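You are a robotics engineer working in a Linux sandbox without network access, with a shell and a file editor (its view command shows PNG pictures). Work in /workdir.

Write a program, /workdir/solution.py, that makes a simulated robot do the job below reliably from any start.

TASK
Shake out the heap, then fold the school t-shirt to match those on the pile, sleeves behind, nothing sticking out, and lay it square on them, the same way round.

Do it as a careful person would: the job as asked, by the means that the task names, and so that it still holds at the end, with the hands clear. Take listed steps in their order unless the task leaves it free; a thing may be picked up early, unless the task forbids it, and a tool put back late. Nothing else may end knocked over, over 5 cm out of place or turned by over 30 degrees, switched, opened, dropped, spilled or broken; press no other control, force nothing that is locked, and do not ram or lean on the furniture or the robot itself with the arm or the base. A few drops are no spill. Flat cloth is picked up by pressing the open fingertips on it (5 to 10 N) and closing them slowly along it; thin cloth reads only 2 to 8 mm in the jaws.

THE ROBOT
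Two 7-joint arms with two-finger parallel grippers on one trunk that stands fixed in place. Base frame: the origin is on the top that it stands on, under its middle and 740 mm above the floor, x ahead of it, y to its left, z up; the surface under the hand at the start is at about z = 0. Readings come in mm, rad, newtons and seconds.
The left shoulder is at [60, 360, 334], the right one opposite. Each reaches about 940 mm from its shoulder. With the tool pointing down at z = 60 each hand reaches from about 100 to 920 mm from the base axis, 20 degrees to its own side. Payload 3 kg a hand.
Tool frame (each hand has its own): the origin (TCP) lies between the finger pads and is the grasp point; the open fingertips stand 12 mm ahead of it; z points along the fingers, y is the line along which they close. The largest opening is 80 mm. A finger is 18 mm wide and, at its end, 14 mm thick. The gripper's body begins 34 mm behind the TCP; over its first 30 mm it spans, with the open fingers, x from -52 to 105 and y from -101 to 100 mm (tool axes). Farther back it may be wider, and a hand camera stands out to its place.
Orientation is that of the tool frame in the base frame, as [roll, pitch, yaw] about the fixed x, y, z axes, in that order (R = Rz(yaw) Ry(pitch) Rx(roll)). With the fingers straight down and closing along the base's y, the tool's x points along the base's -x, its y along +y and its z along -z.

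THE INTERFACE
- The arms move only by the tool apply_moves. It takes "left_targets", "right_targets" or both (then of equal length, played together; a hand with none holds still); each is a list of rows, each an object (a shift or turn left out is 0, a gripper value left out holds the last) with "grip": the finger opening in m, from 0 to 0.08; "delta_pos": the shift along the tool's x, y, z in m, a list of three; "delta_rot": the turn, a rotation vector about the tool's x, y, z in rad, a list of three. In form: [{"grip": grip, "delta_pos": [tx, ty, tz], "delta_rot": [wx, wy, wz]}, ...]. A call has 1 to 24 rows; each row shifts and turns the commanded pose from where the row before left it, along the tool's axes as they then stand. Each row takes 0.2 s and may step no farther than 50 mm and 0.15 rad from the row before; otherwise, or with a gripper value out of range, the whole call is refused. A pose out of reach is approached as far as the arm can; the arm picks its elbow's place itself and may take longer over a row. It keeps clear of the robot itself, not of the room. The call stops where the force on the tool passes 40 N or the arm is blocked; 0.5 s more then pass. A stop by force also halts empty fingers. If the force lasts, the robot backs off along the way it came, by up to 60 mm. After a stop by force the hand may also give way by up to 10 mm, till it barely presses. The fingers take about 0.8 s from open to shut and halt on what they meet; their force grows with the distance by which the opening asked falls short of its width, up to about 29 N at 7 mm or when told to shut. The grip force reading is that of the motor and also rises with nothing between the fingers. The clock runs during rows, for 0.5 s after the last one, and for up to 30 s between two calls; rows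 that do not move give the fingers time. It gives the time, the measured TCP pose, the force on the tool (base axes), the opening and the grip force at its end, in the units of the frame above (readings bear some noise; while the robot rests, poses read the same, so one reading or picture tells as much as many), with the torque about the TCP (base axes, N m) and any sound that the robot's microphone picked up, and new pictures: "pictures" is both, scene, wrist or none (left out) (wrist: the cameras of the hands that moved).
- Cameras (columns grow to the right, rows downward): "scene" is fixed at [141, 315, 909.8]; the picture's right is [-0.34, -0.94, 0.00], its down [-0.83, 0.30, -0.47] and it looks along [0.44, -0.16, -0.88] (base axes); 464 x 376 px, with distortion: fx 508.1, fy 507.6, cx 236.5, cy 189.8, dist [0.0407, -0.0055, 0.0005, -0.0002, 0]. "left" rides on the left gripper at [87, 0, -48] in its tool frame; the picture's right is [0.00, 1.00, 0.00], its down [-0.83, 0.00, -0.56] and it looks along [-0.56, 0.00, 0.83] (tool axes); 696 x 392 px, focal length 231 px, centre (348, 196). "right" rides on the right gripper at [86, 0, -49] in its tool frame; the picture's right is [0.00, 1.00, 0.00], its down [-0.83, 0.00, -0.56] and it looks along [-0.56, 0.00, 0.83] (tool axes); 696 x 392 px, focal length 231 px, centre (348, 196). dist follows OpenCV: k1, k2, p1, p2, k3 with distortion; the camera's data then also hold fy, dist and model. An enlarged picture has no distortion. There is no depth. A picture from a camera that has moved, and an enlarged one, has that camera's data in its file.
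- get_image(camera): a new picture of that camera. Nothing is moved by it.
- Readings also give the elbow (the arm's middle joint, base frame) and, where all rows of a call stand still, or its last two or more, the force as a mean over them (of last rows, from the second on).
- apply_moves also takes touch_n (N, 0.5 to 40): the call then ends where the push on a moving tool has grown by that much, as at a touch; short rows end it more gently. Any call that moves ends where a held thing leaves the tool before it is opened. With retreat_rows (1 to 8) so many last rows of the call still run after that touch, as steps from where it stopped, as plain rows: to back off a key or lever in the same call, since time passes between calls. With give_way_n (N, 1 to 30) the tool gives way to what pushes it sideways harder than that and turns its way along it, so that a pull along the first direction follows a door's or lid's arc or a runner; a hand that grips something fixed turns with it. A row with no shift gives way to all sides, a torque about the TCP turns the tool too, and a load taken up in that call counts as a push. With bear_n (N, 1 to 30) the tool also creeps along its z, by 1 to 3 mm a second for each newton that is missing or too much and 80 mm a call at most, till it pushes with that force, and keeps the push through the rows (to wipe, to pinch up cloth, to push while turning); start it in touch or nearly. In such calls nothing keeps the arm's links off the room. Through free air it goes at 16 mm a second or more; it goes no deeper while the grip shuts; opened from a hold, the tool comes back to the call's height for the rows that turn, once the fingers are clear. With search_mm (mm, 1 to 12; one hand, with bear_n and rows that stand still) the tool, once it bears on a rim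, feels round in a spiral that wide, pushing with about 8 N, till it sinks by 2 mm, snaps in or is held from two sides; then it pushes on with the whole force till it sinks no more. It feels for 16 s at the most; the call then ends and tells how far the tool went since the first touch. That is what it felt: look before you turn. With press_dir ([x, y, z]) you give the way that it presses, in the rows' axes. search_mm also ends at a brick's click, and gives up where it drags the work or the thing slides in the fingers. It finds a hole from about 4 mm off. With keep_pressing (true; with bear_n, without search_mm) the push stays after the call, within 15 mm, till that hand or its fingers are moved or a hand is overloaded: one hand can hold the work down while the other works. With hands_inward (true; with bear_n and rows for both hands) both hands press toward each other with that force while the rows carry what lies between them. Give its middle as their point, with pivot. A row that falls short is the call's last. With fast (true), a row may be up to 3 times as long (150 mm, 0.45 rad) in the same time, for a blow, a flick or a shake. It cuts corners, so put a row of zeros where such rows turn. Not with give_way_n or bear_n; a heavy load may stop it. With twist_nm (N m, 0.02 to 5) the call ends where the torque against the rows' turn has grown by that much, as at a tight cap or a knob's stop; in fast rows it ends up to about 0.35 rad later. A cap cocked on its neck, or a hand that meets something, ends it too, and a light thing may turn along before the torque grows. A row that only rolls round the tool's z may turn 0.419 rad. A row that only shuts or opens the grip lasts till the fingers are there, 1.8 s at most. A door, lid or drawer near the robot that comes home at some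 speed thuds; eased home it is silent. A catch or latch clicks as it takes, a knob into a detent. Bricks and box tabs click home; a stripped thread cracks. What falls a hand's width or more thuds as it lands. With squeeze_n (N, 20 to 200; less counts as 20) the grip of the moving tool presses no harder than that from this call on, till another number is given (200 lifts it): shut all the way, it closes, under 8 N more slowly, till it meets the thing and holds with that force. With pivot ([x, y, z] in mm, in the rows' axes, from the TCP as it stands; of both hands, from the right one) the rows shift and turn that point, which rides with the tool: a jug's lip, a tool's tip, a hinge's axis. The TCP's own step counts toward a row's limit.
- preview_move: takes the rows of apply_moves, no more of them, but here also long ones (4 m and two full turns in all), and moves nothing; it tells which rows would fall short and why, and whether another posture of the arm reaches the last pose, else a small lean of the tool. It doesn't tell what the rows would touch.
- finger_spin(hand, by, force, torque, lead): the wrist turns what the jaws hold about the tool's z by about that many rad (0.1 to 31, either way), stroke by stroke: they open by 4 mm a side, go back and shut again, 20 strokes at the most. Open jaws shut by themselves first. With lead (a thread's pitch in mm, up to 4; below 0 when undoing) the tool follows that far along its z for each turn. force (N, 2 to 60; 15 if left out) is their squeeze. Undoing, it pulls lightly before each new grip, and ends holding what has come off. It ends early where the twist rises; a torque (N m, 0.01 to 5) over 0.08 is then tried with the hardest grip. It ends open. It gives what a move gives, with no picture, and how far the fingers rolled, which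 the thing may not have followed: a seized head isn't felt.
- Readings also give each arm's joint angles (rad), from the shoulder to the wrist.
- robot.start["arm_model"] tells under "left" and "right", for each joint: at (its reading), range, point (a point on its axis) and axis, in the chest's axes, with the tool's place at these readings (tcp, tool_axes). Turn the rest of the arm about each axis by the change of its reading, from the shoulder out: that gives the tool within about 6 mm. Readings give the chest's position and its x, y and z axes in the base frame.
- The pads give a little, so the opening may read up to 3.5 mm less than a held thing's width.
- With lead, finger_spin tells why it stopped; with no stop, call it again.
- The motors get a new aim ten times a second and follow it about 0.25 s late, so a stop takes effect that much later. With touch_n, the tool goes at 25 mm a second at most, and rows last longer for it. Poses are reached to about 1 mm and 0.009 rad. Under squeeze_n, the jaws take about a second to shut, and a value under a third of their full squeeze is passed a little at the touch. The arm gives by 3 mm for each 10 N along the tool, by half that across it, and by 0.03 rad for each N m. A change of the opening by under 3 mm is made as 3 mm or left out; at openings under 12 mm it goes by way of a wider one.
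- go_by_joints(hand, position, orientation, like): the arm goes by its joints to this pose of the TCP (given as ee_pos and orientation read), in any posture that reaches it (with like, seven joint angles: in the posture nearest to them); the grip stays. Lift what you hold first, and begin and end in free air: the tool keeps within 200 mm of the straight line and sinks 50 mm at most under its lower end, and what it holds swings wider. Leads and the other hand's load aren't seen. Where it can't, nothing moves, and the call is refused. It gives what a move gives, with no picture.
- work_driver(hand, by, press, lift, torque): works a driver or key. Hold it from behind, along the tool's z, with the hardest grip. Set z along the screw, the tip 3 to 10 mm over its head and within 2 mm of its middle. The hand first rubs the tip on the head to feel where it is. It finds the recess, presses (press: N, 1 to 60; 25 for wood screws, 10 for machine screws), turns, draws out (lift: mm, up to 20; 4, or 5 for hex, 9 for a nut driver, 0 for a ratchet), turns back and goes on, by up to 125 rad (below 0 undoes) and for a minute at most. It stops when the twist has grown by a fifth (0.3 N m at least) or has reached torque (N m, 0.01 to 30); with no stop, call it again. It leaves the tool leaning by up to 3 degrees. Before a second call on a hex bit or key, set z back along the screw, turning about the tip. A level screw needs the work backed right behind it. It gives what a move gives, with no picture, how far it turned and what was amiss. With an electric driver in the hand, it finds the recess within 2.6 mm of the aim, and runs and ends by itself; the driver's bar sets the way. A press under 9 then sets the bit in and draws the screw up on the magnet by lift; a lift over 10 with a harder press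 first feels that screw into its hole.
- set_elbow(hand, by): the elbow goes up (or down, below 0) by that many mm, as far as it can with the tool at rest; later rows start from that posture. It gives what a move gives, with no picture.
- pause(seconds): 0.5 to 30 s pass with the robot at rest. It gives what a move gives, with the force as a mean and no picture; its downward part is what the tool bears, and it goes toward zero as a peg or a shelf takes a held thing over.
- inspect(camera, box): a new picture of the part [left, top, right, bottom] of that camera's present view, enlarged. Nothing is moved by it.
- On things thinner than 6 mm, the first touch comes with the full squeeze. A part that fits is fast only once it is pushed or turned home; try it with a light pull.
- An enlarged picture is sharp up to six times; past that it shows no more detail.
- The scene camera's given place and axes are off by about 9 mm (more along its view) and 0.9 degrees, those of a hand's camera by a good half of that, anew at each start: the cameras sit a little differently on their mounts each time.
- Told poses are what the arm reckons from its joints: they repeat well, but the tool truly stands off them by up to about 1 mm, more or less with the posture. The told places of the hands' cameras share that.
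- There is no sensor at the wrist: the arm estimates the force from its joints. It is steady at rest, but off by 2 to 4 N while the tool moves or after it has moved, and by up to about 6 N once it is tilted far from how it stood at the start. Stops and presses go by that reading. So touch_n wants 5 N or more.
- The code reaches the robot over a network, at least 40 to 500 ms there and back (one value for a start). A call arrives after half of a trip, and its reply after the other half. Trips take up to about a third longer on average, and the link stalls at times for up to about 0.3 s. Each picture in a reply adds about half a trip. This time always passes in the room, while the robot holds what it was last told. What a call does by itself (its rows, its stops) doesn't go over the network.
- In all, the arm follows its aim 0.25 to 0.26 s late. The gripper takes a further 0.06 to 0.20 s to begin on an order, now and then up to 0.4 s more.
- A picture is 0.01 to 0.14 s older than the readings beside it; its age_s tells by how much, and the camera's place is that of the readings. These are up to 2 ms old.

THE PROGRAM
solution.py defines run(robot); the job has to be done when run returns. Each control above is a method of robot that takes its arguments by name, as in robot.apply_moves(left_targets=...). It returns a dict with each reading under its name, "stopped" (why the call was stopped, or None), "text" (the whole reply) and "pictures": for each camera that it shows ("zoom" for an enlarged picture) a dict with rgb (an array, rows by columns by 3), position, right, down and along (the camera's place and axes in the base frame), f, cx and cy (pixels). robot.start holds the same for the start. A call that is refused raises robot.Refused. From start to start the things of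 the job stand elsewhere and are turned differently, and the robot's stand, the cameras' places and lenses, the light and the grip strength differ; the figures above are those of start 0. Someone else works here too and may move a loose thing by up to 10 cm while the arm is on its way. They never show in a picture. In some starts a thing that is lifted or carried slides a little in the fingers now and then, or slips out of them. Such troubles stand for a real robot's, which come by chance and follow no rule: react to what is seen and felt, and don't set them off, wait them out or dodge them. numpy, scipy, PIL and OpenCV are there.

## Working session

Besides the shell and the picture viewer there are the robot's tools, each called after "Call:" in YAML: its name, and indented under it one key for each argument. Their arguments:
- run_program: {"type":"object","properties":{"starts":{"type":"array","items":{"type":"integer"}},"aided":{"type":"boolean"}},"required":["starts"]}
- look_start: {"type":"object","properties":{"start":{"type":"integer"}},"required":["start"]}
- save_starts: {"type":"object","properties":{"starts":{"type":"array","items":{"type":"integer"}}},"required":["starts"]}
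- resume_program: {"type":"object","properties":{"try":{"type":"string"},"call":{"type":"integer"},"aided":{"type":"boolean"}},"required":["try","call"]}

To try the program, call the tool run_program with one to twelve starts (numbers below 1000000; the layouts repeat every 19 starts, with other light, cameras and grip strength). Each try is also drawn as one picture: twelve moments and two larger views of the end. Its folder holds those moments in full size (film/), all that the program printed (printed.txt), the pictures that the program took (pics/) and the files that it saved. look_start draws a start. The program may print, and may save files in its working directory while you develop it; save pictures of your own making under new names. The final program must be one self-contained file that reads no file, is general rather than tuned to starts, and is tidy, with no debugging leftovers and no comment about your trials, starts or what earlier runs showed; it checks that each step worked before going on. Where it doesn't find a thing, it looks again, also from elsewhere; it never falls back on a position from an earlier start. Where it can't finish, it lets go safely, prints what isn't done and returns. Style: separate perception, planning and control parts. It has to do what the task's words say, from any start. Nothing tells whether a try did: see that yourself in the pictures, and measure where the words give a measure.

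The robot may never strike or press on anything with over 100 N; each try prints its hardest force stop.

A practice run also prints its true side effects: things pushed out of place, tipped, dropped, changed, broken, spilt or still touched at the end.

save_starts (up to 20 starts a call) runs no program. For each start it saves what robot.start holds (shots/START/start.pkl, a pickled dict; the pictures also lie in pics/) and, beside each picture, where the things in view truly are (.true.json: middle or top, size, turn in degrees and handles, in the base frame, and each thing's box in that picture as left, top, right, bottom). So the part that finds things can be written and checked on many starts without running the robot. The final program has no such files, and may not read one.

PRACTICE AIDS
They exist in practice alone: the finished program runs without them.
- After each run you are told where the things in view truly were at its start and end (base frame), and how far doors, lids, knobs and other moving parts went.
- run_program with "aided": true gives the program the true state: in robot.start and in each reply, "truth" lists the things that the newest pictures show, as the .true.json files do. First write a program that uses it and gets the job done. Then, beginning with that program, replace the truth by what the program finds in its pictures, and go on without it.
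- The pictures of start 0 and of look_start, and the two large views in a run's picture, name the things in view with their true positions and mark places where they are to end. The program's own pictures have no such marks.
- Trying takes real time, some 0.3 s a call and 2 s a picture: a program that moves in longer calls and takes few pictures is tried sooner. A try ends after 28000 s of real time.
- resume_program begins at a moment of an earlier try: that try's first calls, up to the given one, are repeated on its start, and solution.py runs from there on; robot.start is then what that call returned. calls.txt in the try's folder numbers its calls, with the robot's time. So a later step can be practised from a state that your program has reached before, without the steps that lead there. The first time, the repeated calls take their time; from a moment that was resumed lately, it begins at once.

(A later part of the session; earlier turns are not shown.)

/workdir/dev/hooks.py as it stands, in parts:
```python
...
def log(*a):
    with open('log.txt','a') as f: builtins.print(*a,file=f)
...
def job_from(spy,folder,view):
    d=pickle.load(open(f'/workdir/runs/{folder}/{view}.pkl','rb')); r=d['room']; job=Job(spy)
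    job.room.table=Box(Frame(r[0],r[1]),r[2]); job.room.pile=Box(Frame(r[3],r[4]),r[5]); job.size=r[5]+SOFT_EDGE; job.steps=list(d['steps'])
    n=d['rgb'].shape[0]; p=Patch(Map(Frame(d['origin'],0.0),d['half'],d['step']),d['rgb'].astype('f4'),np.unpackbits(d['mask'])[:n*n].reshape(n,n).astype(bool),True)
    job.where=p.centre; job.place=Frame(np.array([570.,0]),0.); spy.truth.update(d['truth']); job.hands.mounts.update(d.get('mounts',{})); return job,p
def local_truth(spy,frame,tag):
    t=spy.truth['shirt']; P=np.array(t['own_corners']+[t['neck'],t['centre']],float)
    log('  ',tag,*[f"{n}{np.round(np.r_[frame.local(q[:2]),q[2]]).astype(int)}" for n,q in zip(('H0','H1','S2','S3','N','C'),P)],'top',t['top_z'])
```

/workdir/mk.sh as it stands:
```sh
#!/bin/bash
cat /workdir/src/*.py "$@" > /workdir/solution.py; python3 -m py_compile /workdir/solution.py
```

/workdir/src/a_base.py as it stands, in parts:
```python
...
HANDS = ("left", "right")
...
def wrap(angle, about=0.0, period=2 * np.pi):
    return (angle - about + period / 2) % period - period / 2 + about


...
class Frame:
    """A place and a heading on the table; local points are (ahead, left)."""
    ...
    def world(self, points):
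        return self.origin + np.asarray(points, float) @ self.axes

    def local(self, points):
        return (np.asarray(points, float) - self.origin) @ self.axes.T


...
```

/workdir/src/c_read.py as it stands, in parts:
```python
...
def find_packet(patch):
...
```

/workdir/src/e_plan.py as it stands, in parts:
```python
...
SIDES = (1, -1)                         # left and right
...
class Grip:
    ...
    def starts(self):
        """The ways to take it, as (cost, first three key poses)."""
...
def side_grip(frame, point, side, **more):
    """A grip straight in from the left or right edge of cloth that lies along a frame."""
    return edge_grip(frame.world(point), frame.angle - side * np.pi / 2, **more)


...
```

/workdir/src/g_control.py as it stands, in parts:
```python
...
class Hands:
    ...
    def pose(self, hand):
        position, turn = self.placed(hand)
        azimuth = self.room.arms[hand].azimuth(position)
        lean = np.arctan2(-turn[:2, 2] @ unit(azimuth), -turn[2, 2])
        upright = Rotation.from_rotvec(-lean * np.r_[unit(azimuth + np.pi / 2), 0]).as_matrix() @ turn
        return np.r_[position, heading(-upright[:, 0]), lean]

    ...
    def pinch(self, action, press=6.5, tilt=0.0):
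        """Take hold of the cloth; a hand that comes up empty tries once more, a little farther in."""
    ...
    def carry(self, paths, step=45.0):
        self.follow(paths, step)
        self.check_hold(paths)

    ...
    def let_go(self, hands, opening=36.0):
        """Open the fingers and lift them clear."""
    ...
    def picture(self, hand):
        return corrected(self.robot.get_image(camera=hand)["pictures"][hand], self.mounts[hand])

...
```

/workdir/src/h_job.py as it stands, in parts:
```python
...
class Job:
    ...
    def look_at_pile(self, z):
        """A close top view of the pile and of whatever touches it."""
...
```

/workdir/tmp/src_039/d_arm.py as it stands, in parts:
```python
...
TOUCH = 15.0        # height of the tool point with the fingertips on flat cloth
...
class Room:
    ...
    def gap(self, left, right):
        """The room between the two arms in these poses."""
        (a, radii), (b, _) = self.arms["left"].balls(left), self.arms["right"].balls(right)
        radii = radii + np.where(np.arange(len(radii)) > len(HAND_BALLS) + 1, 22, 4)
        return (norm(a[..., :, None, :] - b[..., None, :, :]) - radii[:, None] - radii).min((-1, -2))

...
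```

View /workdir/runs/043_start12/film.png

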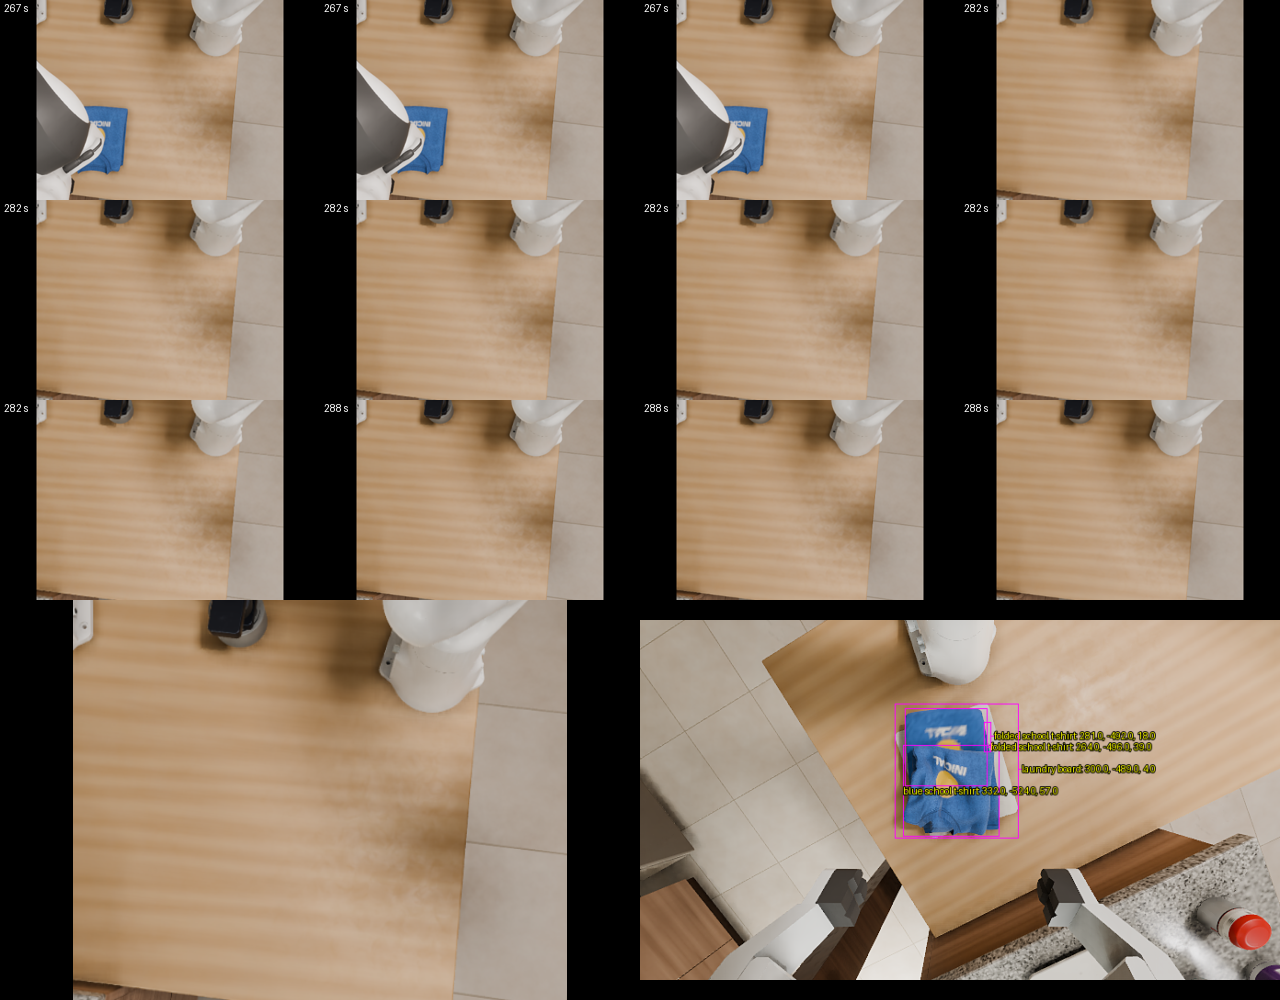

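View /workdir/runs/044_start6/film.png

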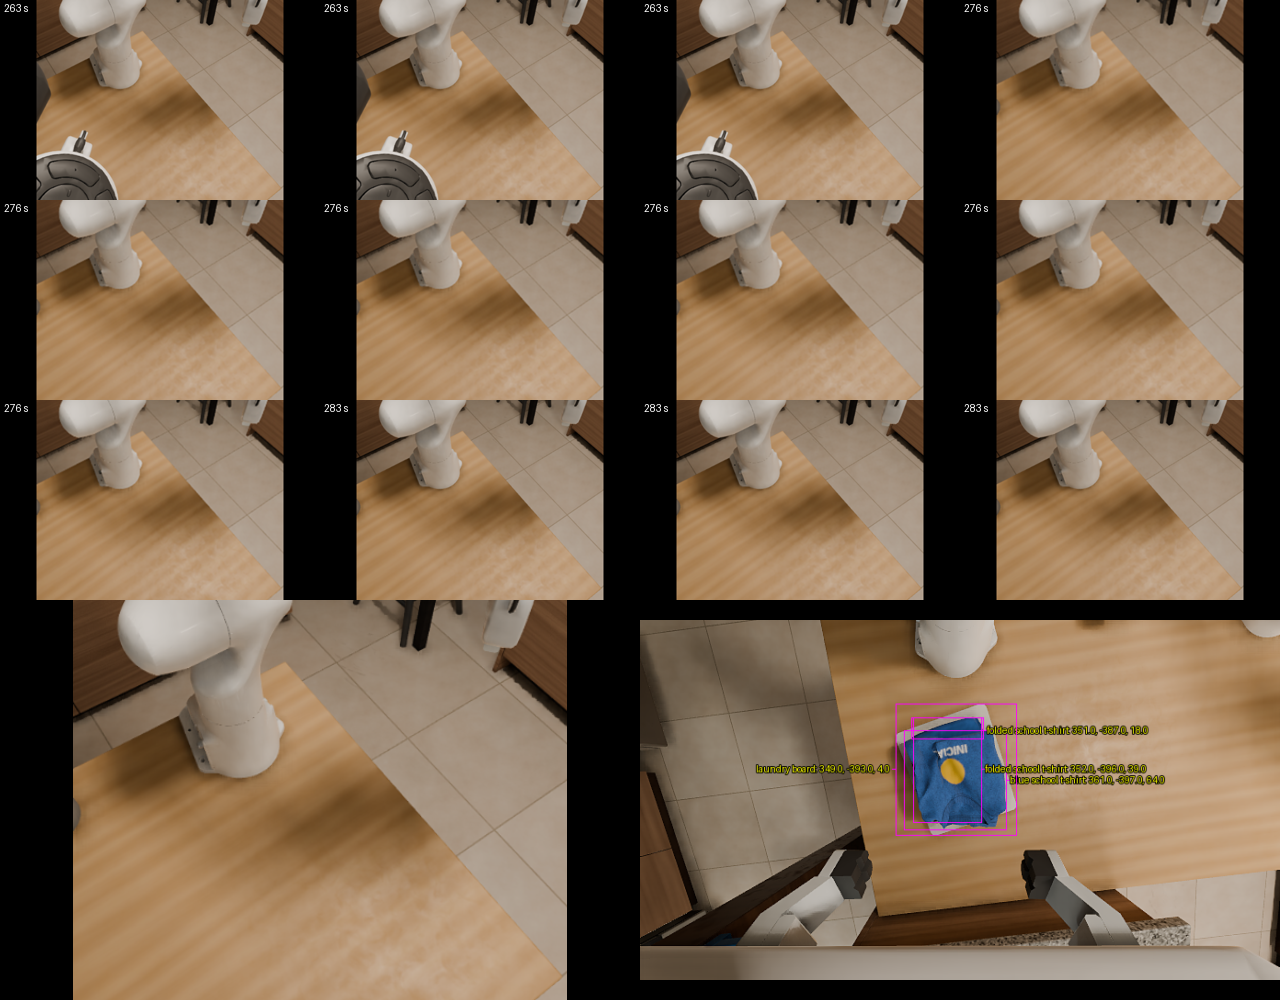

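```bash
cd /workdir; ls -la --time-style=+%d_%H:%M exp | awk '{print $6,$5,$7}' | tr '\n' ';'; echo; ls -d runs/* | sed 's/runs\///' | awk -F_ '{a[$1]=a[$1]" "substr($2,6)} END{for(k in a) print k":"a[k]}' | sort | tr '\n' ';'
```

```text
  ;26_01:18 4096 .;25_19:23 4096 ..;25_17:25 627 e1.py;25_18:53 854 e10.py;25_18:57 952 e11.py;25_19:13 711 e12.py;25_20:11 2498 e13.py;25_20:23 1150 e14.py;25_20:29 1613 e15.py;25_20:42 1257 e16.py;25_20:45 1119 e17.py;25_20:50 1652 e18.py;25_21:05 1286 e19.py;25_17:29 848 e2.py;25_21:10 808 e20.py;25_22:55 3020 e21.py;25_17:37 1567 e3.py;25_17:44 673 e4.py;26_00:13 119 e40.py;26_01:18 620 e41.py;25_17:52 1175 e5.py;25_17:54 1329 e6.py;25_18:00 648 e7.py;25_18:08 1087 e8.py;25_18:19 1694 e9.py;25_18:53 2310 kin.py;25_18:50 11174 lib.py;
002: 1;003: 0;004: 1 10 11 13 17 2 3 5 8;005: 0;006: 0 13 5 8;007: 0 1 11 12 14 16 5 9;008: 0 14 5 9;009: 0;010: 2;011: 0;012: 0;013: 0;014: 0 14 16 18 19 33 35 37;015: 35;016: 35;017: 35;018: 35;019: 35;020: 35;021: 35;022: 35;023: 35;024: 35;025: 0 10 12 13 2 3 4 5 6 7 8 9;026: 35;027: 35;028: 35;029: 35;030: 35;031: 35;032: 35;033: 1;034: 11;035: 17;036: 17;037: 0 10 12 13 2 3 4 5 6 7 8 9;038: 0 10 12 13 2 3 4 5 6 7 8 9;039: 0 10 12 13 2 3 4 5 6 7 8 9;040: 0 10 12 13 2 3 4 5 6 7 8 9;041: 12;042: 6;043: 12;044: 6;
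```

```bash
cd /workdir; for k in 14 15 16 17 18 19 20 21; do echo "#### e$k"; cat exp/e$k.py; done | cut -c1-220; ls runs/02[6-9]_start35 runs/03[0-2]_start35 | tr '\n' ' '
```

```text
#### e14
def run(robot):
    b=Bot(robot); arms(b)
    c=np.array([426.3,12.1]); L=403; u=np.array([1.,0.017]); v=np.array([-u[1],u[0]]); a=0.017
    def path(pts): return {h:[([x,11+(72 if h=='left' else -72),z],None) for x,z in pts] for h in H}
    e=c-u*(L/2-22)
    g={'left':(e+v*72,u,down(a-np.pi/2)),'right':(e-v*72,u,down(a+np.pi/2))}
    jgo(b,'right',P(e-v*110+u*30,200),g['right'][2]); jgo(b,'left',P(e+v*110+u*30,200),g['left'][2])
    scoop(b,g,z0=20,w=36,inside=24,keep=0.5); b.show()
    b.go('drag',**path([(255,26),(215,26)])); release(b,H,w=40); b.show()
    e=c+u*(L/2-46)
    g={'left':(e+v*72,-u,down(a-np.pi/2)),'right':(e-v*72,-u,down(a+np.pi/2))}
    scoop(b,g,z0=22,w=46,inside=40,keep=1); b.show()
    x0,x1=542,245
    b.go('over',**path([((x0+x1)/2-(x1-x0)/2*np.cos(t),36+125*np.sin(t)) for t in np.linspace(0,np.pi,11)[1:]]),n=1,step=40); b.show()
    release(b,H,w=40); b.go('apart',left=([400,130,250],None),right=([400,-130,250],None))
    top(b,'o4',(340,0)); c,L,W,u=rect(b,'pack',(340,0))
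    z=robot.inspect(camera='right',box=[248,30,448,190]); cv2.imwrite('o5.png',ortho(z['pictures']['zoom'],120,460,-160,180,0.5,z=10))
#### e15
def run(robot):
    b=Bot(robot); arms(b)
    a=-0.02; u=np.array([1.,a]); v=np.array([-u[1],u[0]])
    e=np.array([186.,2.]); g={'left':(e+v*72,u,down(a-np.pi/2)),'right':(e-v*72,u,down(a+np.pi/2))}
    jgo(b,'right',P(e-v*110+u*90,200),g['right'][2]); jgo(b,'left',P(e+v*110+u*90,200),g['left'][2])
    scoop(b,g,z0=30,w=62,inside=70,keep=0.8,steps=6); b.show()
    pc=np.array([315,-460.]); pa=np.radians(-7); pu=np.array([np.cos(pa),np.sin(pa)]); pv=np.array([-pu[1],pu[0]])
    def key(q,an,z,tilt,lean):
        vv=np.array([-np.sin(an),np.cos(an)])
        return {h:(P(q+s*72*vv,z),Rz(an)@Ry(tilt)@Rx(-lean*(h=='left'))@down(-s*np.pi/2)) for h,s in (('left',1),('right',-1))}
    def go(tag,ks,**kw): b.go(tag,**{h:[k[h] for k in ks] for h in H},**kw); b.show()
    q=e+u*64
    go('lift',[key(q+u*25,a,100,0,0),key(q+u*90,a,180,0.2,0),key(q+u*140,a,265,0.3,0)],step=35,pictures='wrist')
    go('over',[key(np.array([370,-230.]),pa/2,275,0.4,0.2),key(pc-pu*20,pa,270,0.6,0.5),key(pc-pu*85,pa,250,0.75,0.5)],step=35,pictures='wrist')
    end=pc+pu*(108-64)
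    go('lay',[key(pc-pu*85,pa,215,0.75,0.5),key(pc-pu*45,pa,180,0.6,0.5),key(end-pu*25,pa,115,0.3,0.45),key(end,pa,84,0.2,0.4)],step=20,pictures='wrist')
    b.call('open',**{h+'_targets':[{'grip':0.05}] for h in H})
    go('up',[key(end+pu*25,pa,100,0.2,0.4),key(end+pu*50,pa,130,0,0.4),key(end+pu*50,pa,200,0,0.4)],step=30)
    b.go('away',left=([420,100,300],down(-0.8)))
    b.go('look',right=([430,-480,400],down(-0.2,0.55),80),pictures='wrist'); b.show()
    cv2.imwrite('o5.png',ortho(b.r['pictures']['right'],100,560,-700,-220,z=62,res=.7))
#### e16
def run(robot):
    b=Bot(robot); arms(b)
    e=np.array([478.,-88.]); d=np.array([0,1.])
    jgo(b,'right',P(e,200),down(0))
    b.go('watch',left=([330,230,260],down(-1.0,0.0)))
    R=Rx(0.25)@down(0); print(R[:,2])
    scoop(b,{'right':(e,d,R)},w=64,inside=46,z0=30,n=8,keep=0.7,steps=6); b.show()
    p,R=b.pose('right')
    b.go('lift',right=(p+[0,-15,45],None),step=20); b.show(); b.pic('right')
    p=p[:2]+[0,-15]; a0=a=np.pi/2
    pts=[((430,-120),40),((365,-175),40),((330,-230),45),((320,-290),85),((314,-340),120),((306,-410),125),((298,-480),110),((292,-535),85)]
    path=[]
    for q,z in pts:
        q=np.array(q,float); dl=np.linalg.norm(q-p); t=np.arctan2(*(p-q)[::-1]); a=t+2*np.arctan(np.tan((a-t)/2)*np.exp(-dl/130)); p=q
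        path.append((P(q,z),Rz(a-a0)@R))
    b.go('drag',right=path[:3],step=30); b.show(); b.pic('right')
    b.go('drag',right=path[3:6],step=25); b.show(); b.pic('right')
    b.go('drag',right=path[6:],step=20); b.show(); b.pic('right')
    release(b,['right'],w=50)
    b.go('look',right=([430,-480,400],down(-0.2,0.55),80),pictures='wrist'); b.show()
    cv2.imwrite('o5.png',ortho(b.r['pictures']['right'],100,560,-700,-220,z=62,res=.7))
    print([ (t['name'],t['centre'],t.get('turn')) for t in b.truth])
#### e17
def run(robot):
    spy=resumed(robot); job=Job(spy); room=job.room; H=job.hands
    room.table=Box.between(Frame(np.zeros(2),0.),[-90,-690],[700,510]); room.pile=Box(Frame(np.array([315,-460.]),np.radians(-7)),np.array([215,180.]))
    e=np.array([490.,-88.]); keys=np.array([pose(e+[0,12],HOVER,0),pose(e+[0,12],TOUCH+10,0),pose(e+[0,38],TOUCH,0)]); keys[1,:2]=keys[0,:2]=e+[0,6]
    H.pinch({'right':keys},8); shirt(spy)
    p=H.pose('right')[:2]; a0=a=np.pi/2
    pts=[((480,-75),35),((430,-120),35),((375,-175),35),((342,-230),40),((330,-280),90),((322,-330),125),((314,-400),130),((306,-470),115),((299,-528),85)]
    path=[]
    for q,z in pts:
        q=np.array(q,float); dl=np.linalg.norm(q-p); t=np.arctan2(*(p-q)[::-1]); a=t+2*np.arctan(np.tan((a-t)/2)*np.exp(-dl/130)); p=q
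        path.append(pose(q,z,a-a0))
    for part in (path[:4],path[4:6],path[6:7],path[7:]):
        H.carry({'right':part},25); H.picture('right'); shirt(spy)
    H.let_go(['right'],50)
    H.follow({'right':[pose((430,-480),400,-0.2,0.5)]},opening={'right':80})
    snap('o5',H.picture('right'),(315,-460),200,62,0.7); shirt(spy)
#### e18
def tow(start,goal,g,trail,L=170,n=24):
    # start, goal: frames of the packet; g: grip in packet frame; trail: heading from the grip to the friction centre
    rear=[f.world(g+L*unit(trail)) for f in (start,goal)]; d=norm(rear[1]-rear[0]); v=[-d*unit(f.angle+trail) for f in (start,goal)]
    t=np.linspace(0,1,n)[:,None]; c=[rear[0],rear[0]+v[0]/3,rear[1]-v[1]/3,rear[1]]
    p=(1-t)**3*c[0]+3*(1-t)**2*t*c[1]+3*(1-t)*t*t*c[2]+t**3*c[3]; dp=(1-t)**2*(c[1]-c[0])+2*t*(1-t)*(c[2]-c[1])+t*t*(c[3]-c[2])
    a=heading(-dp); return p-L*unit(a),wrap(a-trail)
def run(robot):
    spy=resumed(robot); job=Job(spy); room=job.room; H=job.hands
    room.table=Box.between(Frame(np.zeros(2),0.),[-90,-690],[700,510]); room.pile=pile=Box(Frame(np.array([315,-460.]),np.radians(-7)),np.array([215,180.]))
    F=Frame(np.array([383+110,13.]),0.02); g=np.array([-110+50,-100+25.])
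    keys=np.array([pose(F.world([g[0],-100+2]),HOVER,0),pose(F.world([g[0],-100+2]),TOUCH+10,0),pose(F.world([g[0],-100+30]),TOUCH,0)])
    H.pinch({'right':keys},8); shirt(spy)
    p,a=tow(F,pile.frame,g,heading(np.array([-8,0])-g))
    left=np.r_[np.cumsum(norm(np.diff(p,axis=0))[::-1])[::-1],0]; away=pile.distance(p)
    z=np.minimum(np.interp(away,[20,110],[125,34]),np.interp(left,[0,70],[78,125]))
    path=[pose(*k) for k in zip(p,z,a)]; log(np.array(path)*[1,1,1,57.3,1])
    for part in (path[:12],path[12:17],path[17:20],path[20:]):
        H.carry({'right':part},25); H.picture('right'); shirt(spy)
    H.let_go(['right'],50)
    H.follow({'right':[pose((430,-480),400,-0.2,0.5)]},opening={'right':80})
    snap('o5',H.picture('right'),(315,-460),200,62,0.7); shirt(spy)
#### e19
def run(robot):
    spy=Spy(robot); job=Job(spy); room=job.room; H=job.hands
    Arm.eased=lambda s,p: np.array(p,float)
    for hand,az,yaw in (('left',-0.9,-np.pi/2),('right',0.0,0.0),('right',1.0,np.pi/2)):
        arm=room.arms[hand]
        for pre in (0,-1):
          for r in (250,215,180):
            try:
                k=pose(arm.at(az,380,0)[:2],230,yaw); other=[h for h in HANDS if h!=hand][0]
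                H.follow({other:[room.parked(other)]})
                want=arm.joints(k); H.send('go_by_joints',hand=hand,position=list(k[:3]),orientation=list(Rotation.from_matrix(arm.rotation(k)).as_euler('xyz')),like=list(want))
                if pre: H.send('set_elbow',hand=hand,by=-80); log('   elbow',H.reading[hand+'_elbow'],H.reading[hand+'_joint angles'])
                g=arm.at(az,r,0)[:2]; z=25 if hand=='left' or az>0.5 else 80
                H.follow({hand:[pose(g,130,yaw),pose(g,z,yaw)]})
                log('OK',hand,az,pre,r,H.reading[hand+'_joint angles'],H.reading[hand+'_elbow'])
                H.follow({hand:[pose(g,130,yaw),k]})
                log('BACK',H.reading[hand+'_joint angles'])
            except Trouble as e:
                log('FAIL',hand,az,pre,r,e,H.reading[hand+'_ee_pos'],H.reading[hand+'_joint angles'])
                break
#### e20
def run(robot):
    spy=Spy(robot); job=Job(spy); room=job.room; H=job.hands
    H.travel({'right':pose((260,-20),170,np.pi/2)},{'right':0})
    H.follow({'right':[pose((260,-20),35,np.pi/2)]})
    for y in (0,-30,-70):
        for z in (30,120):
            rows=H.rows({'right':[pose((200,y),z,np.pi/2)]},45,.13)['right']; n=len(rows)
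            R=room.arms['right'].rotation(pose((200,y),z,np.pi/2)); rows+=[{'delta_pos':list(np.array([-.01,0,0])@R)}]*13
            log(y,z,n,robot.preview_move(right_targets=rows)['text'][:420])
    for k in (pose((250,-60),330,0.8,0.0),pose((300,-30),150,0.3,0.3)):
        H.follow({'right':[k]}); H.picture('right')
    H.travel({'right':pose((480,-250),200,np.pi,-0.3)}); H.picture('right')
    H.travel({'right':pose((480,-150),130,2.2,0.0)}); H.picture('right')
#### e21
def to_T(job,toward):
    job.survey(); job.calibrate(); log('MOUNT',job.hands.mounts['right']*[1000,1000,1000,1,1,1])
    pile=find_packet(job.look_at_pile(45)); job.room.pile=pile.box; job.size=pile.box.size+10
    for k in range(6):
        try:
            p=job.look(); s=find_shirt(p)
            if k and s and 270<s.length<345 and all(s.reach(q,s.length-40)>s.width/2+30 for q in SIDES): return p,s
            sl,ends=find_sleeves(p),farthest_pair(p); pts=sl if sl is not None else ends if norm(ends[0]-ends[1])>435 else None
            plan=k and pts is not None and plan_spread(job.room,[edge_grip(q,inward(p,q)) for q in pts])
            if plan: job.steps.append('spread'); job.spread(*plan)
            else: job.shake_out(p,toward)
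        except Trouble as e: log('TROUBLE',e); job.hands.set_down()
def hang_lay(job,grips,toward,name,pinch=None,drop=400):
    # grips: the robot's left first
    room=job.room; rim=room.table.corners()[:,0].max(); width=norm(grips[0].point-grips[1].point)
    for y in (30,0,60):
      for x in (0,15,30,50):
        frame=Frame(np.array([rim-55-drop+x,y]),np.pi) if toward else Frame(np.array([rim-85-x,y]),0.)
        plan=plan_hang(room,grips[::-1] if toward else grips,frame,width,drop)
        if plan: break
      if plan: break
    log('HANG',name,frame,width,bool(plan))
    if not plan: return False
    action=plan[1]; H=job.hands; job.steps.append(name)
    if pinch: pinch(action)
    else: H.pinch(action)
    H.carry({hand: keys[3:7] for hand, keys in action.items()}); job.hands.robot.get_image(camera='scene')
    job.lay(action,frame); return True
def shoulders(s,lat):
    g=[]
    for side in SIDES:
        o=s.outline[np.abs(s.outline[:,1]-side*lat)<4]; q=o[o[:,0].argmin()]
        g.append(edge_grip(s.hem.world(q),s.hem.angle-side*0.3,depth=24,leeway=0.4))
    return sorted(g,key=lambda g:-g.point[1])
def main(spy):
    V=variant(); job=Job(spy); H=job.hands
    p,s=to_T(job,-1 if V%2 else 1)
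    kind=V//2%6; lat=[120,120,120,120,95,140][kind]
    e=np.mean([next(b for b in np.arange(150,300,2.) if s.reach(side,b)>s.width/2+9) for side in SIDES])-(165-lat)*0.47
    log('FLAP',kind,e,s.length)
    inside,opening,press=[(26,40,6.5),(26,40,3),(42,30,5),(42,30,2.5),(20,28,4.5),(32,24,4.5)][kind]
    grips=sorted([edge_grip(s.hem.world([-e,side*lat]),s.hem.angle+np.pi+side*0.3,depth=inside,leeway=0.3,opening=opening,height=TOUCH+2) for side in SIDES],key=lambda g:-g.point[1])
    def attempt(f):
        try: f()
        except Trouble as e: log('TROUBLE',e); H.set_down()
    attempt(lambda:hang_lay(job,grips,V%2,f'flap{kind}',lambda a:H.pinch(a,press)))
    for k in range(3):
        p=job.look(); s=find_shirt(p)
        if s is None: return
        if s.length<370 or k==1:
            g=sorted(hem_grips(s),key=lambda g:-g.point[1]); attempt(lambda:hang_lay(job,g,V%2==0 and 0,'hem',drop=425))
        else: attempt(lambda:hang_lay(job,shoulders(s,[110,135,150][V//2%3]),k==2 or V%2,f'sh{[110,135,150][V//2%3]}'))
    job.look()
runs/026_start35: calls.txt film film.png log.txt o4.png o5.png pics printed.txt solution.py  runs/027_start35: calls.txt film film.png log.txt o4.png pics printed.txt solution.py  runs/028_start35: calls.txt film film.png log.txt o4.png o5.png pics printed.txt solution.py  runs/029_start35: calls.txt film film.png log.txt o5.png pics printed.txt solution.py  runs/030_start35: calls.txt film film.png log.txt o5.png pics printed.txt solution.py  runs/031_start35: calls.txt film film.png log.txt o5.png pics printed.txt solution.py  runs/032_start35: calls.txt film film.png log.txt o5.png pics printed.txt solution.py 
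```

```bash
cd /workdir; for k in 021 022 023 024 026 027 028 029 030 031 032; do echo "$k: $(ls runs/${k}_start35/*.png | xargs -n1 basename | tr '\n' ' ') $(tail -n 12 runs/${k}_start35/solution.py | head -4 | cut -c1-150 | tr '\n' '|')"; done; python3 - <<'E'
import cv2,glob,numpy as np
ims=[]
for f in sorted(glob.glob('/workdir/runs/0[23]*_start35/o5.png')):
    im=cv2.imread(f); im=cv2.resize(im,(320,320)); cv2.putText(im,f.split('/')[3][:3],(5,25),0,0.8,(255,255,255),2); ims.append(im)
ims+=[ims[0]*0]*(-len(ims)%5)
cv2.imwrite('/workdir/tmp/m.png',np.vstack([np.hstack(ims[i:i+5]) for i in range(0,len(ims),5)]))
E
```

```text
021: film.png o5.png      if V==0: e,d,R,kw=np.array([383,10.]),X,down(np.pi/2),dict(w=50,inside=36,keep=0.3); L=205|    if V==1: e,d,R,kw=np.array([403,10.]),Y,down(0),dict(w=36,inside=18,keep=0); L=205|    if V==2: d=np.array([.77,.64]); e,R,kw=np.array([386,-88.]),down(np.pi/2+0.69),dict(w=54,inside=44,keep=0.3); L=270|    jgo(b,'right',P(e,160),R)|
022: film.png o5.png      scoop(b,{'right':(e,d,R)},z0=26,**kw); b.show()|    p=b.pose('right')[0][:2]|    if V==0: pts=[((370,5),24),((330,-30),24),((315,-100),24),((320,-200),24),((328,-280),50),((326,-335),85),((320,-400),80),((312,-480),72),((304,-5|    else: pts=[((390,-90),26),((365,-180),26),((350,-280),50),((340,-335),85),((327,-400),80),((311,-480),72),((290,-585),70)]|
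023: film.png o5.png      scoop(b,{'right':(e,d,R)},z0=26,**kw); b.show()|    p=b.pose('right')[0][:2]|    if V==0: pts=[((370,5),24),((330,-30),24),((315,-100),24),((320,-200),24),((328,-280),50),((326,-335),85),((320,-400),80),((312,-480),72),((304,-5|    else: pts=[((390,-90),26),((365,-180),26),((350,-280),50),((340,-335),85),((327,-400),80),((311,-480),72),((290,-585),70)]|
024: film.png o5.png      b=Bot(robot); arms(b); V=variant()|    p,R=b.pose('right'); p=p[:2]; a0=0.69|    pts=[((400,-90),26),((385,-180),26),((375,-250),40),((368,-310),90),((365,-360),110),((355,-420),110),((335,-500),100),((305,-595),90)]|    path=[]; a=a0|
026: film.png o4.png o5.png      def go(tag,ks,**kw): b.go(tag,**{h:[k[h] for k in ks] for h in H},**kw); b.show()|    q=e-u*65|    go('lift',[key(q-u*15,a,100,0,0),key(q-u*70,a,200,0.2,0),key(q-u*100,a,260,0.3,0)],step=35,pictures='both')|    go('over',[key(np.array([380,-230.]),pa/2,265,0.4,0.2),key(pc-pu*20,pa,260,0.6,0.5),key(pc-pu*80,pa,240,0.75,0.5)],step=35,pictures='both')|
027: film.png o4.png  def run(robot):|    b=Bot(robot); arms(b)|    c=np.array([426.3,12.1]); L=403; u=np.array([1.,0.017]); v=np.array([-u[1],u[0]]); a=0.017|    e=c+u*L/2|
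028: film.png o4.png o5.png      g={'left':(e+v*72,u,down(a-np.pi/2)),'right':(e-v*72,u,down(a+np.pi/2))}|    jgo(b,'right',P(e-v*110+u*30,200),g['right'][2]); jgo(b,'left',P(e+v*110+u*30,200),g['left'][2])|    scoop(b,g,z0=20,w=36,inside=24,keep=0.5); b.show()|    b.go('drag',**path([(255,26),(215,26)])); release(b,H,w=40); b.show()|
029: film.png o5.png          return {h:(P(q+s*72*vv,z),Rz(an)@Ry(tilt)@Rx(-lean*(h=='left'))@down(-s*np.pi/2)) for h,s in (('left',1),('right',-1))}|    def go(tag,ks,**kw): b.go(tag,**{h:[k[h] for k in ks] for h in H},**kw); b.show()|    q=e+u*64|    go('lift',[key(q+u*25,a,100,0,0),key(q+u*90,a,180,0.2,0),key(q+u*140,a,265,0.3,0)],step=35,pictures='wrist')|
030: film.png o5.png      pts=[((430,-120),40),((365,-175),40),((330,-230),45),((320,-290),85),((314,-340),120),((306,-410),125),((298,-480),110),((292,-535),85)]|    path=[]|    for q,z in pts:|        q=np.array(q,float); dl=np.linalg.norm(q-p); t=np.arctan2(*(p-q)[::-1]); a=t+2*np.arctan(np.tan((a-t)/2)*np.exp(-dl/130)); p=q|
031: film.png o5.png      H.pinch({'right':keys},8); shirt(spy)|    p=H.pose('right')[:2]; a0=a=np.pi/2|    pts=[((480,-75),35),((430,-120),35),((375,-175),35),((342,-230),40),((330,-280),90),((322,-330),125),((314,-400),130),((306,-470),115),((299,-528)|    path=[]|
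032: film.png o5.png      F=Frame(np.array([383+110,13.]),0.02); g=np.array([-110+50,-100+25.])|    keys=np.array([pose(F.world([g[0],-100+2]),HOVER,0),pose(F.world([g[0],-100+2]),TOUCH+10,0),pose(F.world([g[0],-100+30]),TOUCH,0)])|    H.pinch({'right':keys},8); shirt(spy)|    p,a=tow(F,pile.frame,g,heading(np.array([-8,0])-g))|
```

View /workdir/tmp/m.png

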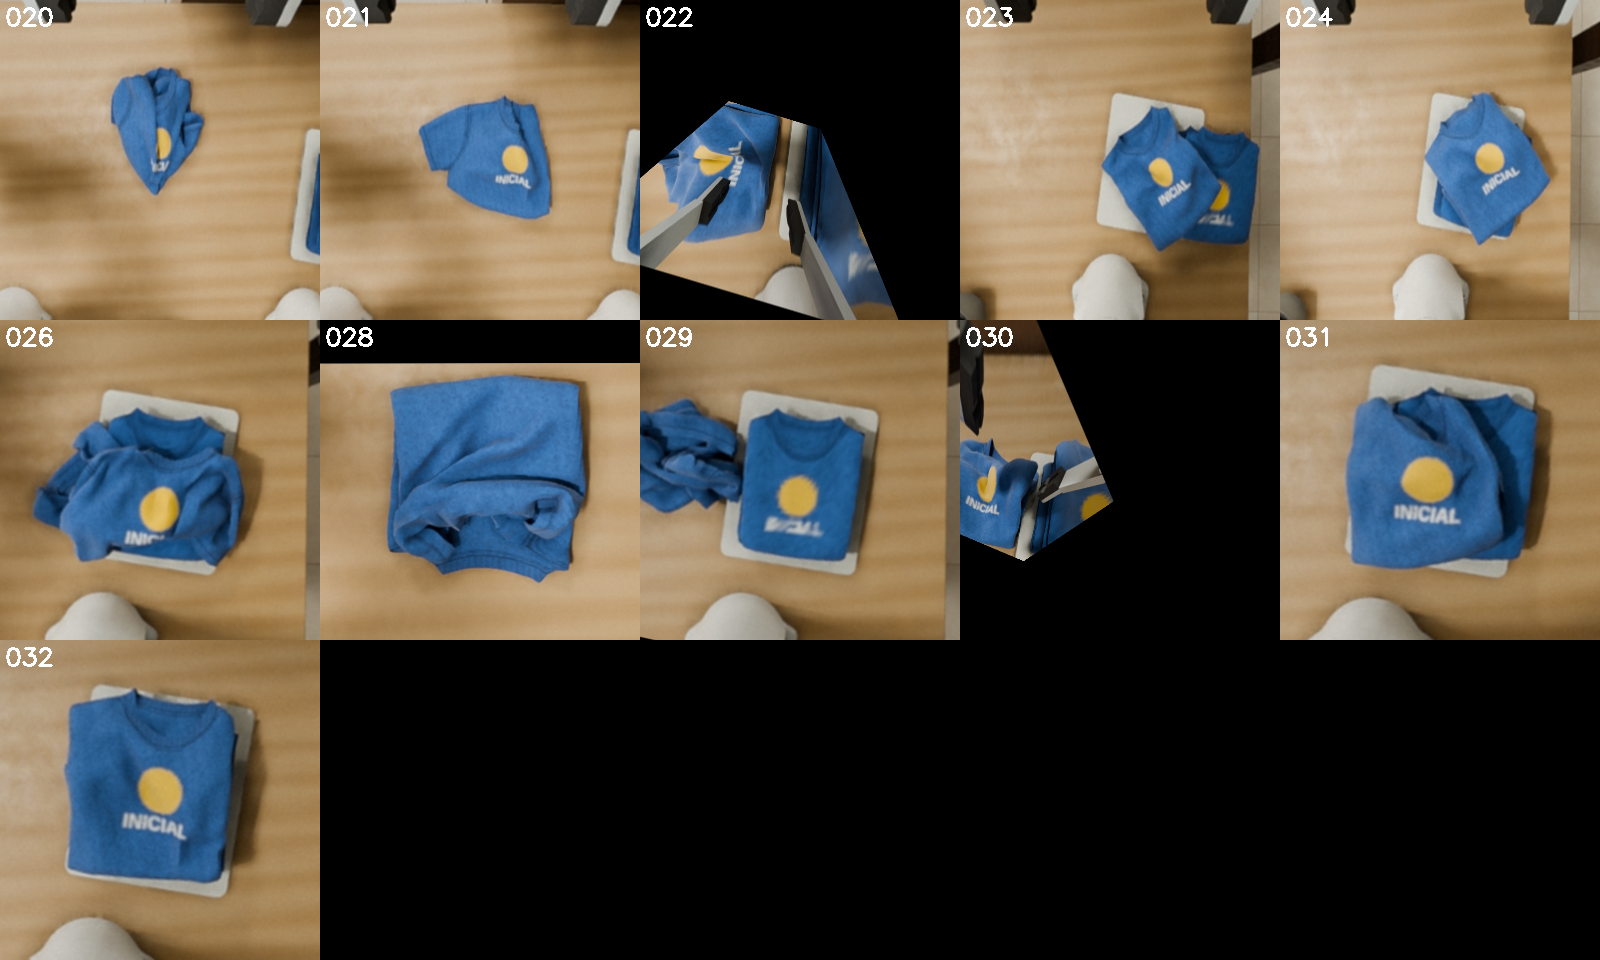

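```bash
cd /workdir; cat > exp/e42.py <<'E'
XL,XR,SLACK,LIFT,YL,YR=45,-45,12,150,0,0
def main(spy):
    folder='040_start12' if spy.start['time']>265 else '040_start6'
    job,p=job_from(spy,folder,'v10'); H=job.hands; room=job.room; pile=room.pile.frame
    box=find_packet(p).box; F=box.frame; local_truth(spy,F,'before'); log(spy.truth['shirt'])
    act={}
    for hand,side,x,flip,yo in (('left',1,XL,np.pi,YL),('right',-1,XR,0,YR)):
        g=side_grip(F,[x,side*box.size[1]/2],side,depth=28,leeway=0,opening=52,height=TOUCH+8); g.inward+=yo
        act[hand]=np.array(min((k for c,k in g.starts()),key=lambda k:abs(wrap(k[0][3]-flip))))
    log('gap',room.gap(act['left'],act['right']))
    H.pinch(act,8.0,0.15)
    hold={h:F.local(act[h][2][:2]) for h in HANDS}
    def at(t,z,slack,dx=0):
        fr=Frame(F.origin+(pile.origin-F.origin)*t,F.angle+wrap(pile.angle-F.angle)*t)
        return {h:pose(fr.world(hold[h]+[dx,-s*slack]),z,act[h][2][3]+fr.angle-F.angle,-0.2*min(t*2,1)*(h=='left')) for h,s in zip(HANDS,SIDES)}
    def go(keys,step,fr,tag):
        H.carry({h:[k[h] for k in keys] for h in HANDS},step); H.robot.get_image(camera='scene'); H.picture('right'); H.picture('left'); local_truth(spy,fr,tag)
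    go([at(0,60,SLACK),at(0,LIFT,SLACK)],30,F,'lifted')
    go([at(0.3,LIFT+30,SLACK),at(1,LIFT+30,SLACK)],40,pile,'over')
    go([at(1,110,SLACK),at(1,75,-3)],20,pile,'laid')
    H.let_go(HANDS,50); job.look_at_pile(62); local_truth(spy,pile,'after')
E
./mk.sh dev/hooks.py dev/trace.py exp/e42.py
```

```text
(no output)
```

Call:
resume_program:
  try: "040_start12"
  call: 120
  aided: true

```text
start 12: the program ran to its end; ended at 285 s after 9 calls; force stops 1, the hardest at 40 N; side effects: school tee is still touched; picture: runs/045_start12/film.png
truly, at the start (base frame, mm): blue school t-shirt middle [495.0, 309.0, 32.0], its own corners (two of the hem, then the upper outer ends) [[416.0, 304.0, 1.0], [488.0, 313.0, 1.0], [545.0, 211.0, 1.0], [439.0, 386.0, 1.0]], the middle of its top edge [579.0, 288.0, 5.0], 20% lying open; dial middle [750.0, -190.0, 208.0], turned to 0.0 degrees (shut 0.0, open 355.0)
truly, at the end (base frame, mm): blue school t-shirt middle [364.0, -294.0, 113.0], its own corners (two of the hem, then the upper outer ends) [[462.0, -263.0, 122.0], [433.0, -310.0, 62.0], [373.0, -366.0, 39.0], [393.0, -315.0, 49.0]], the middle of its top edge [459.0, -304.0, 111.0], 19% lying open; folded school t-shirt middle [302.0, -493.0, 39.0], turned -99.0 degrees; folded school t-shirt middle [301.0, -494.0, 18.0], turned -102.0 degrees; laundry board middle [300.0, -489.0, 4.0], turned -101.0 degrees
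truly, parts that move: dial turns from 0 (shut) to 355 (open) degrees: 0 at the start, 0 to 0 on the way, 0 at the end
```

```bash
cd /workdir; cat runs/045_start12/log.txt | cut -c1-330; ls runs/045_start12/pics | grep png
```

```text
   before H0[82 35 11] H1[ 60 -28  15] S2[ 29 -99   8] S3[ 14 -45  17] N[105  -3   2] C[-9 -8 13] top 41.0
{'name': 'blue school t-shirt', 'centre': [467.0, -8.0, 13.0], 'corners': [[375.0, -91.0, 7.0], [569.0, -83.0, 26.0], [572.0, 83.0, 22.0], [362.0, 83.0, 17.0]], 'top_z': 41.0, 'own_corners': [[556.0, 40.0, 11.0], [537.0, -24.0, 15.0], [510.0, -96.0, 8.0], [492.0, -43.0, 17.0]], 'lies_open': 0.27, 'neck': [581.0, 3.0, 2.0]}
gap [12.1 12.1 -2. ]
#1 apply  t=274/4 l:[539 212 380] F[ 1  0 -1] w52.0 q r:[449 -69 383] F[ 2  0 -1] w52.0 q 
#2 apply  t=277/6 l:[519  91 131] F[ 0  0 -2] w52.0 q r:[433 -90 130] F[ 2  0 -2] w52.0 q 
#3 apply  t=278/9 l:[516  92  28] F[0 0 0] w52.0 q r:[437 -89  29] F[1 0 0] w52.0 q 
#4 apply ['bear_n'] t=280/21 l:[519  64  19] F[1 2 7] w7.6 q r:[435 -62  22] F[ 0 -2  5] w3.6 q 
#5 apply  t=282/30 l:[517  53 146] F[ 0  0 -1] w4.0 q r:[433 -51 148] F[1 0 0] w3.6 q 
   lifted H0[81 37 90] H1[60 -7 33] S2[ 18 -69  10] S3[ 18 -21  22] N[89 -9 82] C[-9 -3 83] top 159.0
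#9 apply  t=285/46 l:[ 423 -242  177] F[ 1  2 -1] w4.0 q[ 0.8  0.6  0.3  1.7 -0.2  0.8 -2.1] r:[ 324 -336  180] F[ 0 -2 -2] w3.6 q[ 0.6 -0.6 -0.6  3.  -0.4  0.9  0.4] stopped in row 10 (right hand): the force on the tool passed its limit at 40 N (the readings are from after the stop) (hand on the other arm); the com left hand ou
Traceback (most recent call last):
  File "solution.py", line 1571, in run
    try: (globals().get('main') or _run)(spy)
         ~~~~~~~~~~~~~~~~~~~~~~~~~~~~~~~^^^^^
  File "solution.py", line 1592, in main
    go([at(0.3,LIFT+30,SLACK),at(1,LIFT+30,SLACK)],40,pile,'over')
    ~~^^^^^^^^^^^^^^^^^^^^^^^^^^^^^^^^^^^^^^^^^^^^^^^^^^^^^^^^^^^^
  File "solution.py", line 1590, in go
    H.carry({h:[k[h] for k in keys] for h in HANDS},step); H.robot.get_image(camera='scene'); H.picture('right'); H.picture('left'); local_truth(spy,fr,tag)
    ~~~~~~~^^^^^^^^^^^^^^^^^^^^^^^^^^^^^^^^^^^^^^^^^^^^^^
  File "solution.py", line 1142, in carry
    self.follow(paths, step)
    ~~~~~~~~~~~^^^^^^^^^^^^^
  File "solution.py", line 1081, in follow
    raise Trouble(reply["stopped"] or "a hand fell short of its way")
<run_path>.Trouble: stopped in row 10 (right hand): the force on the tool passed its limit at 40 N (the readings are from after the stop) (hand on the other arm); the commanded pose is now the measured one

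END
152_zoom.png
159_scene.png
160_right.png
161_left.png
```

```bash
cd /workdir; cat > dev/pm.py <<'E'
import sys,cv2,glob,numpy as np
cols,w=int(sys.argv[1]),int(sys.argv[2]); ims=[]
for pat in sys.argv[3:]:
    for f in sorted(glob.glob('/workdir/runs/'+pat)):
        im=cv2.imread(f); h=int(w*0.62); s=min(w/im.shape[1],h/im.shape[0]); im=cv2.resize(im,None,fx=s,fy=s,interpolation=cv2.INTER_AREA)
        c=np.zeros((h,w,3),'u1'); c[:im.shape[0],:im.shape[1]]=im[:h,:w]; cv2.putText(c,f.split('/')[3][:3]+' '+f.split('/')[-1][:-4],(4,16),0,0.5,(0,255,255),1); ims.append(c)
ims+=[ims[0]*0]*(-len(ims)%cols)
cv2.imwrite('/workdir/tmp/m.png',np.vstack([np.hstack(ims[i:i+cols]) for i in range(0,len(ims),cols)]))
E
python3 dev/pm.py 2 560 '045_start12/pics/*.png'
```

```text
(no output)
```

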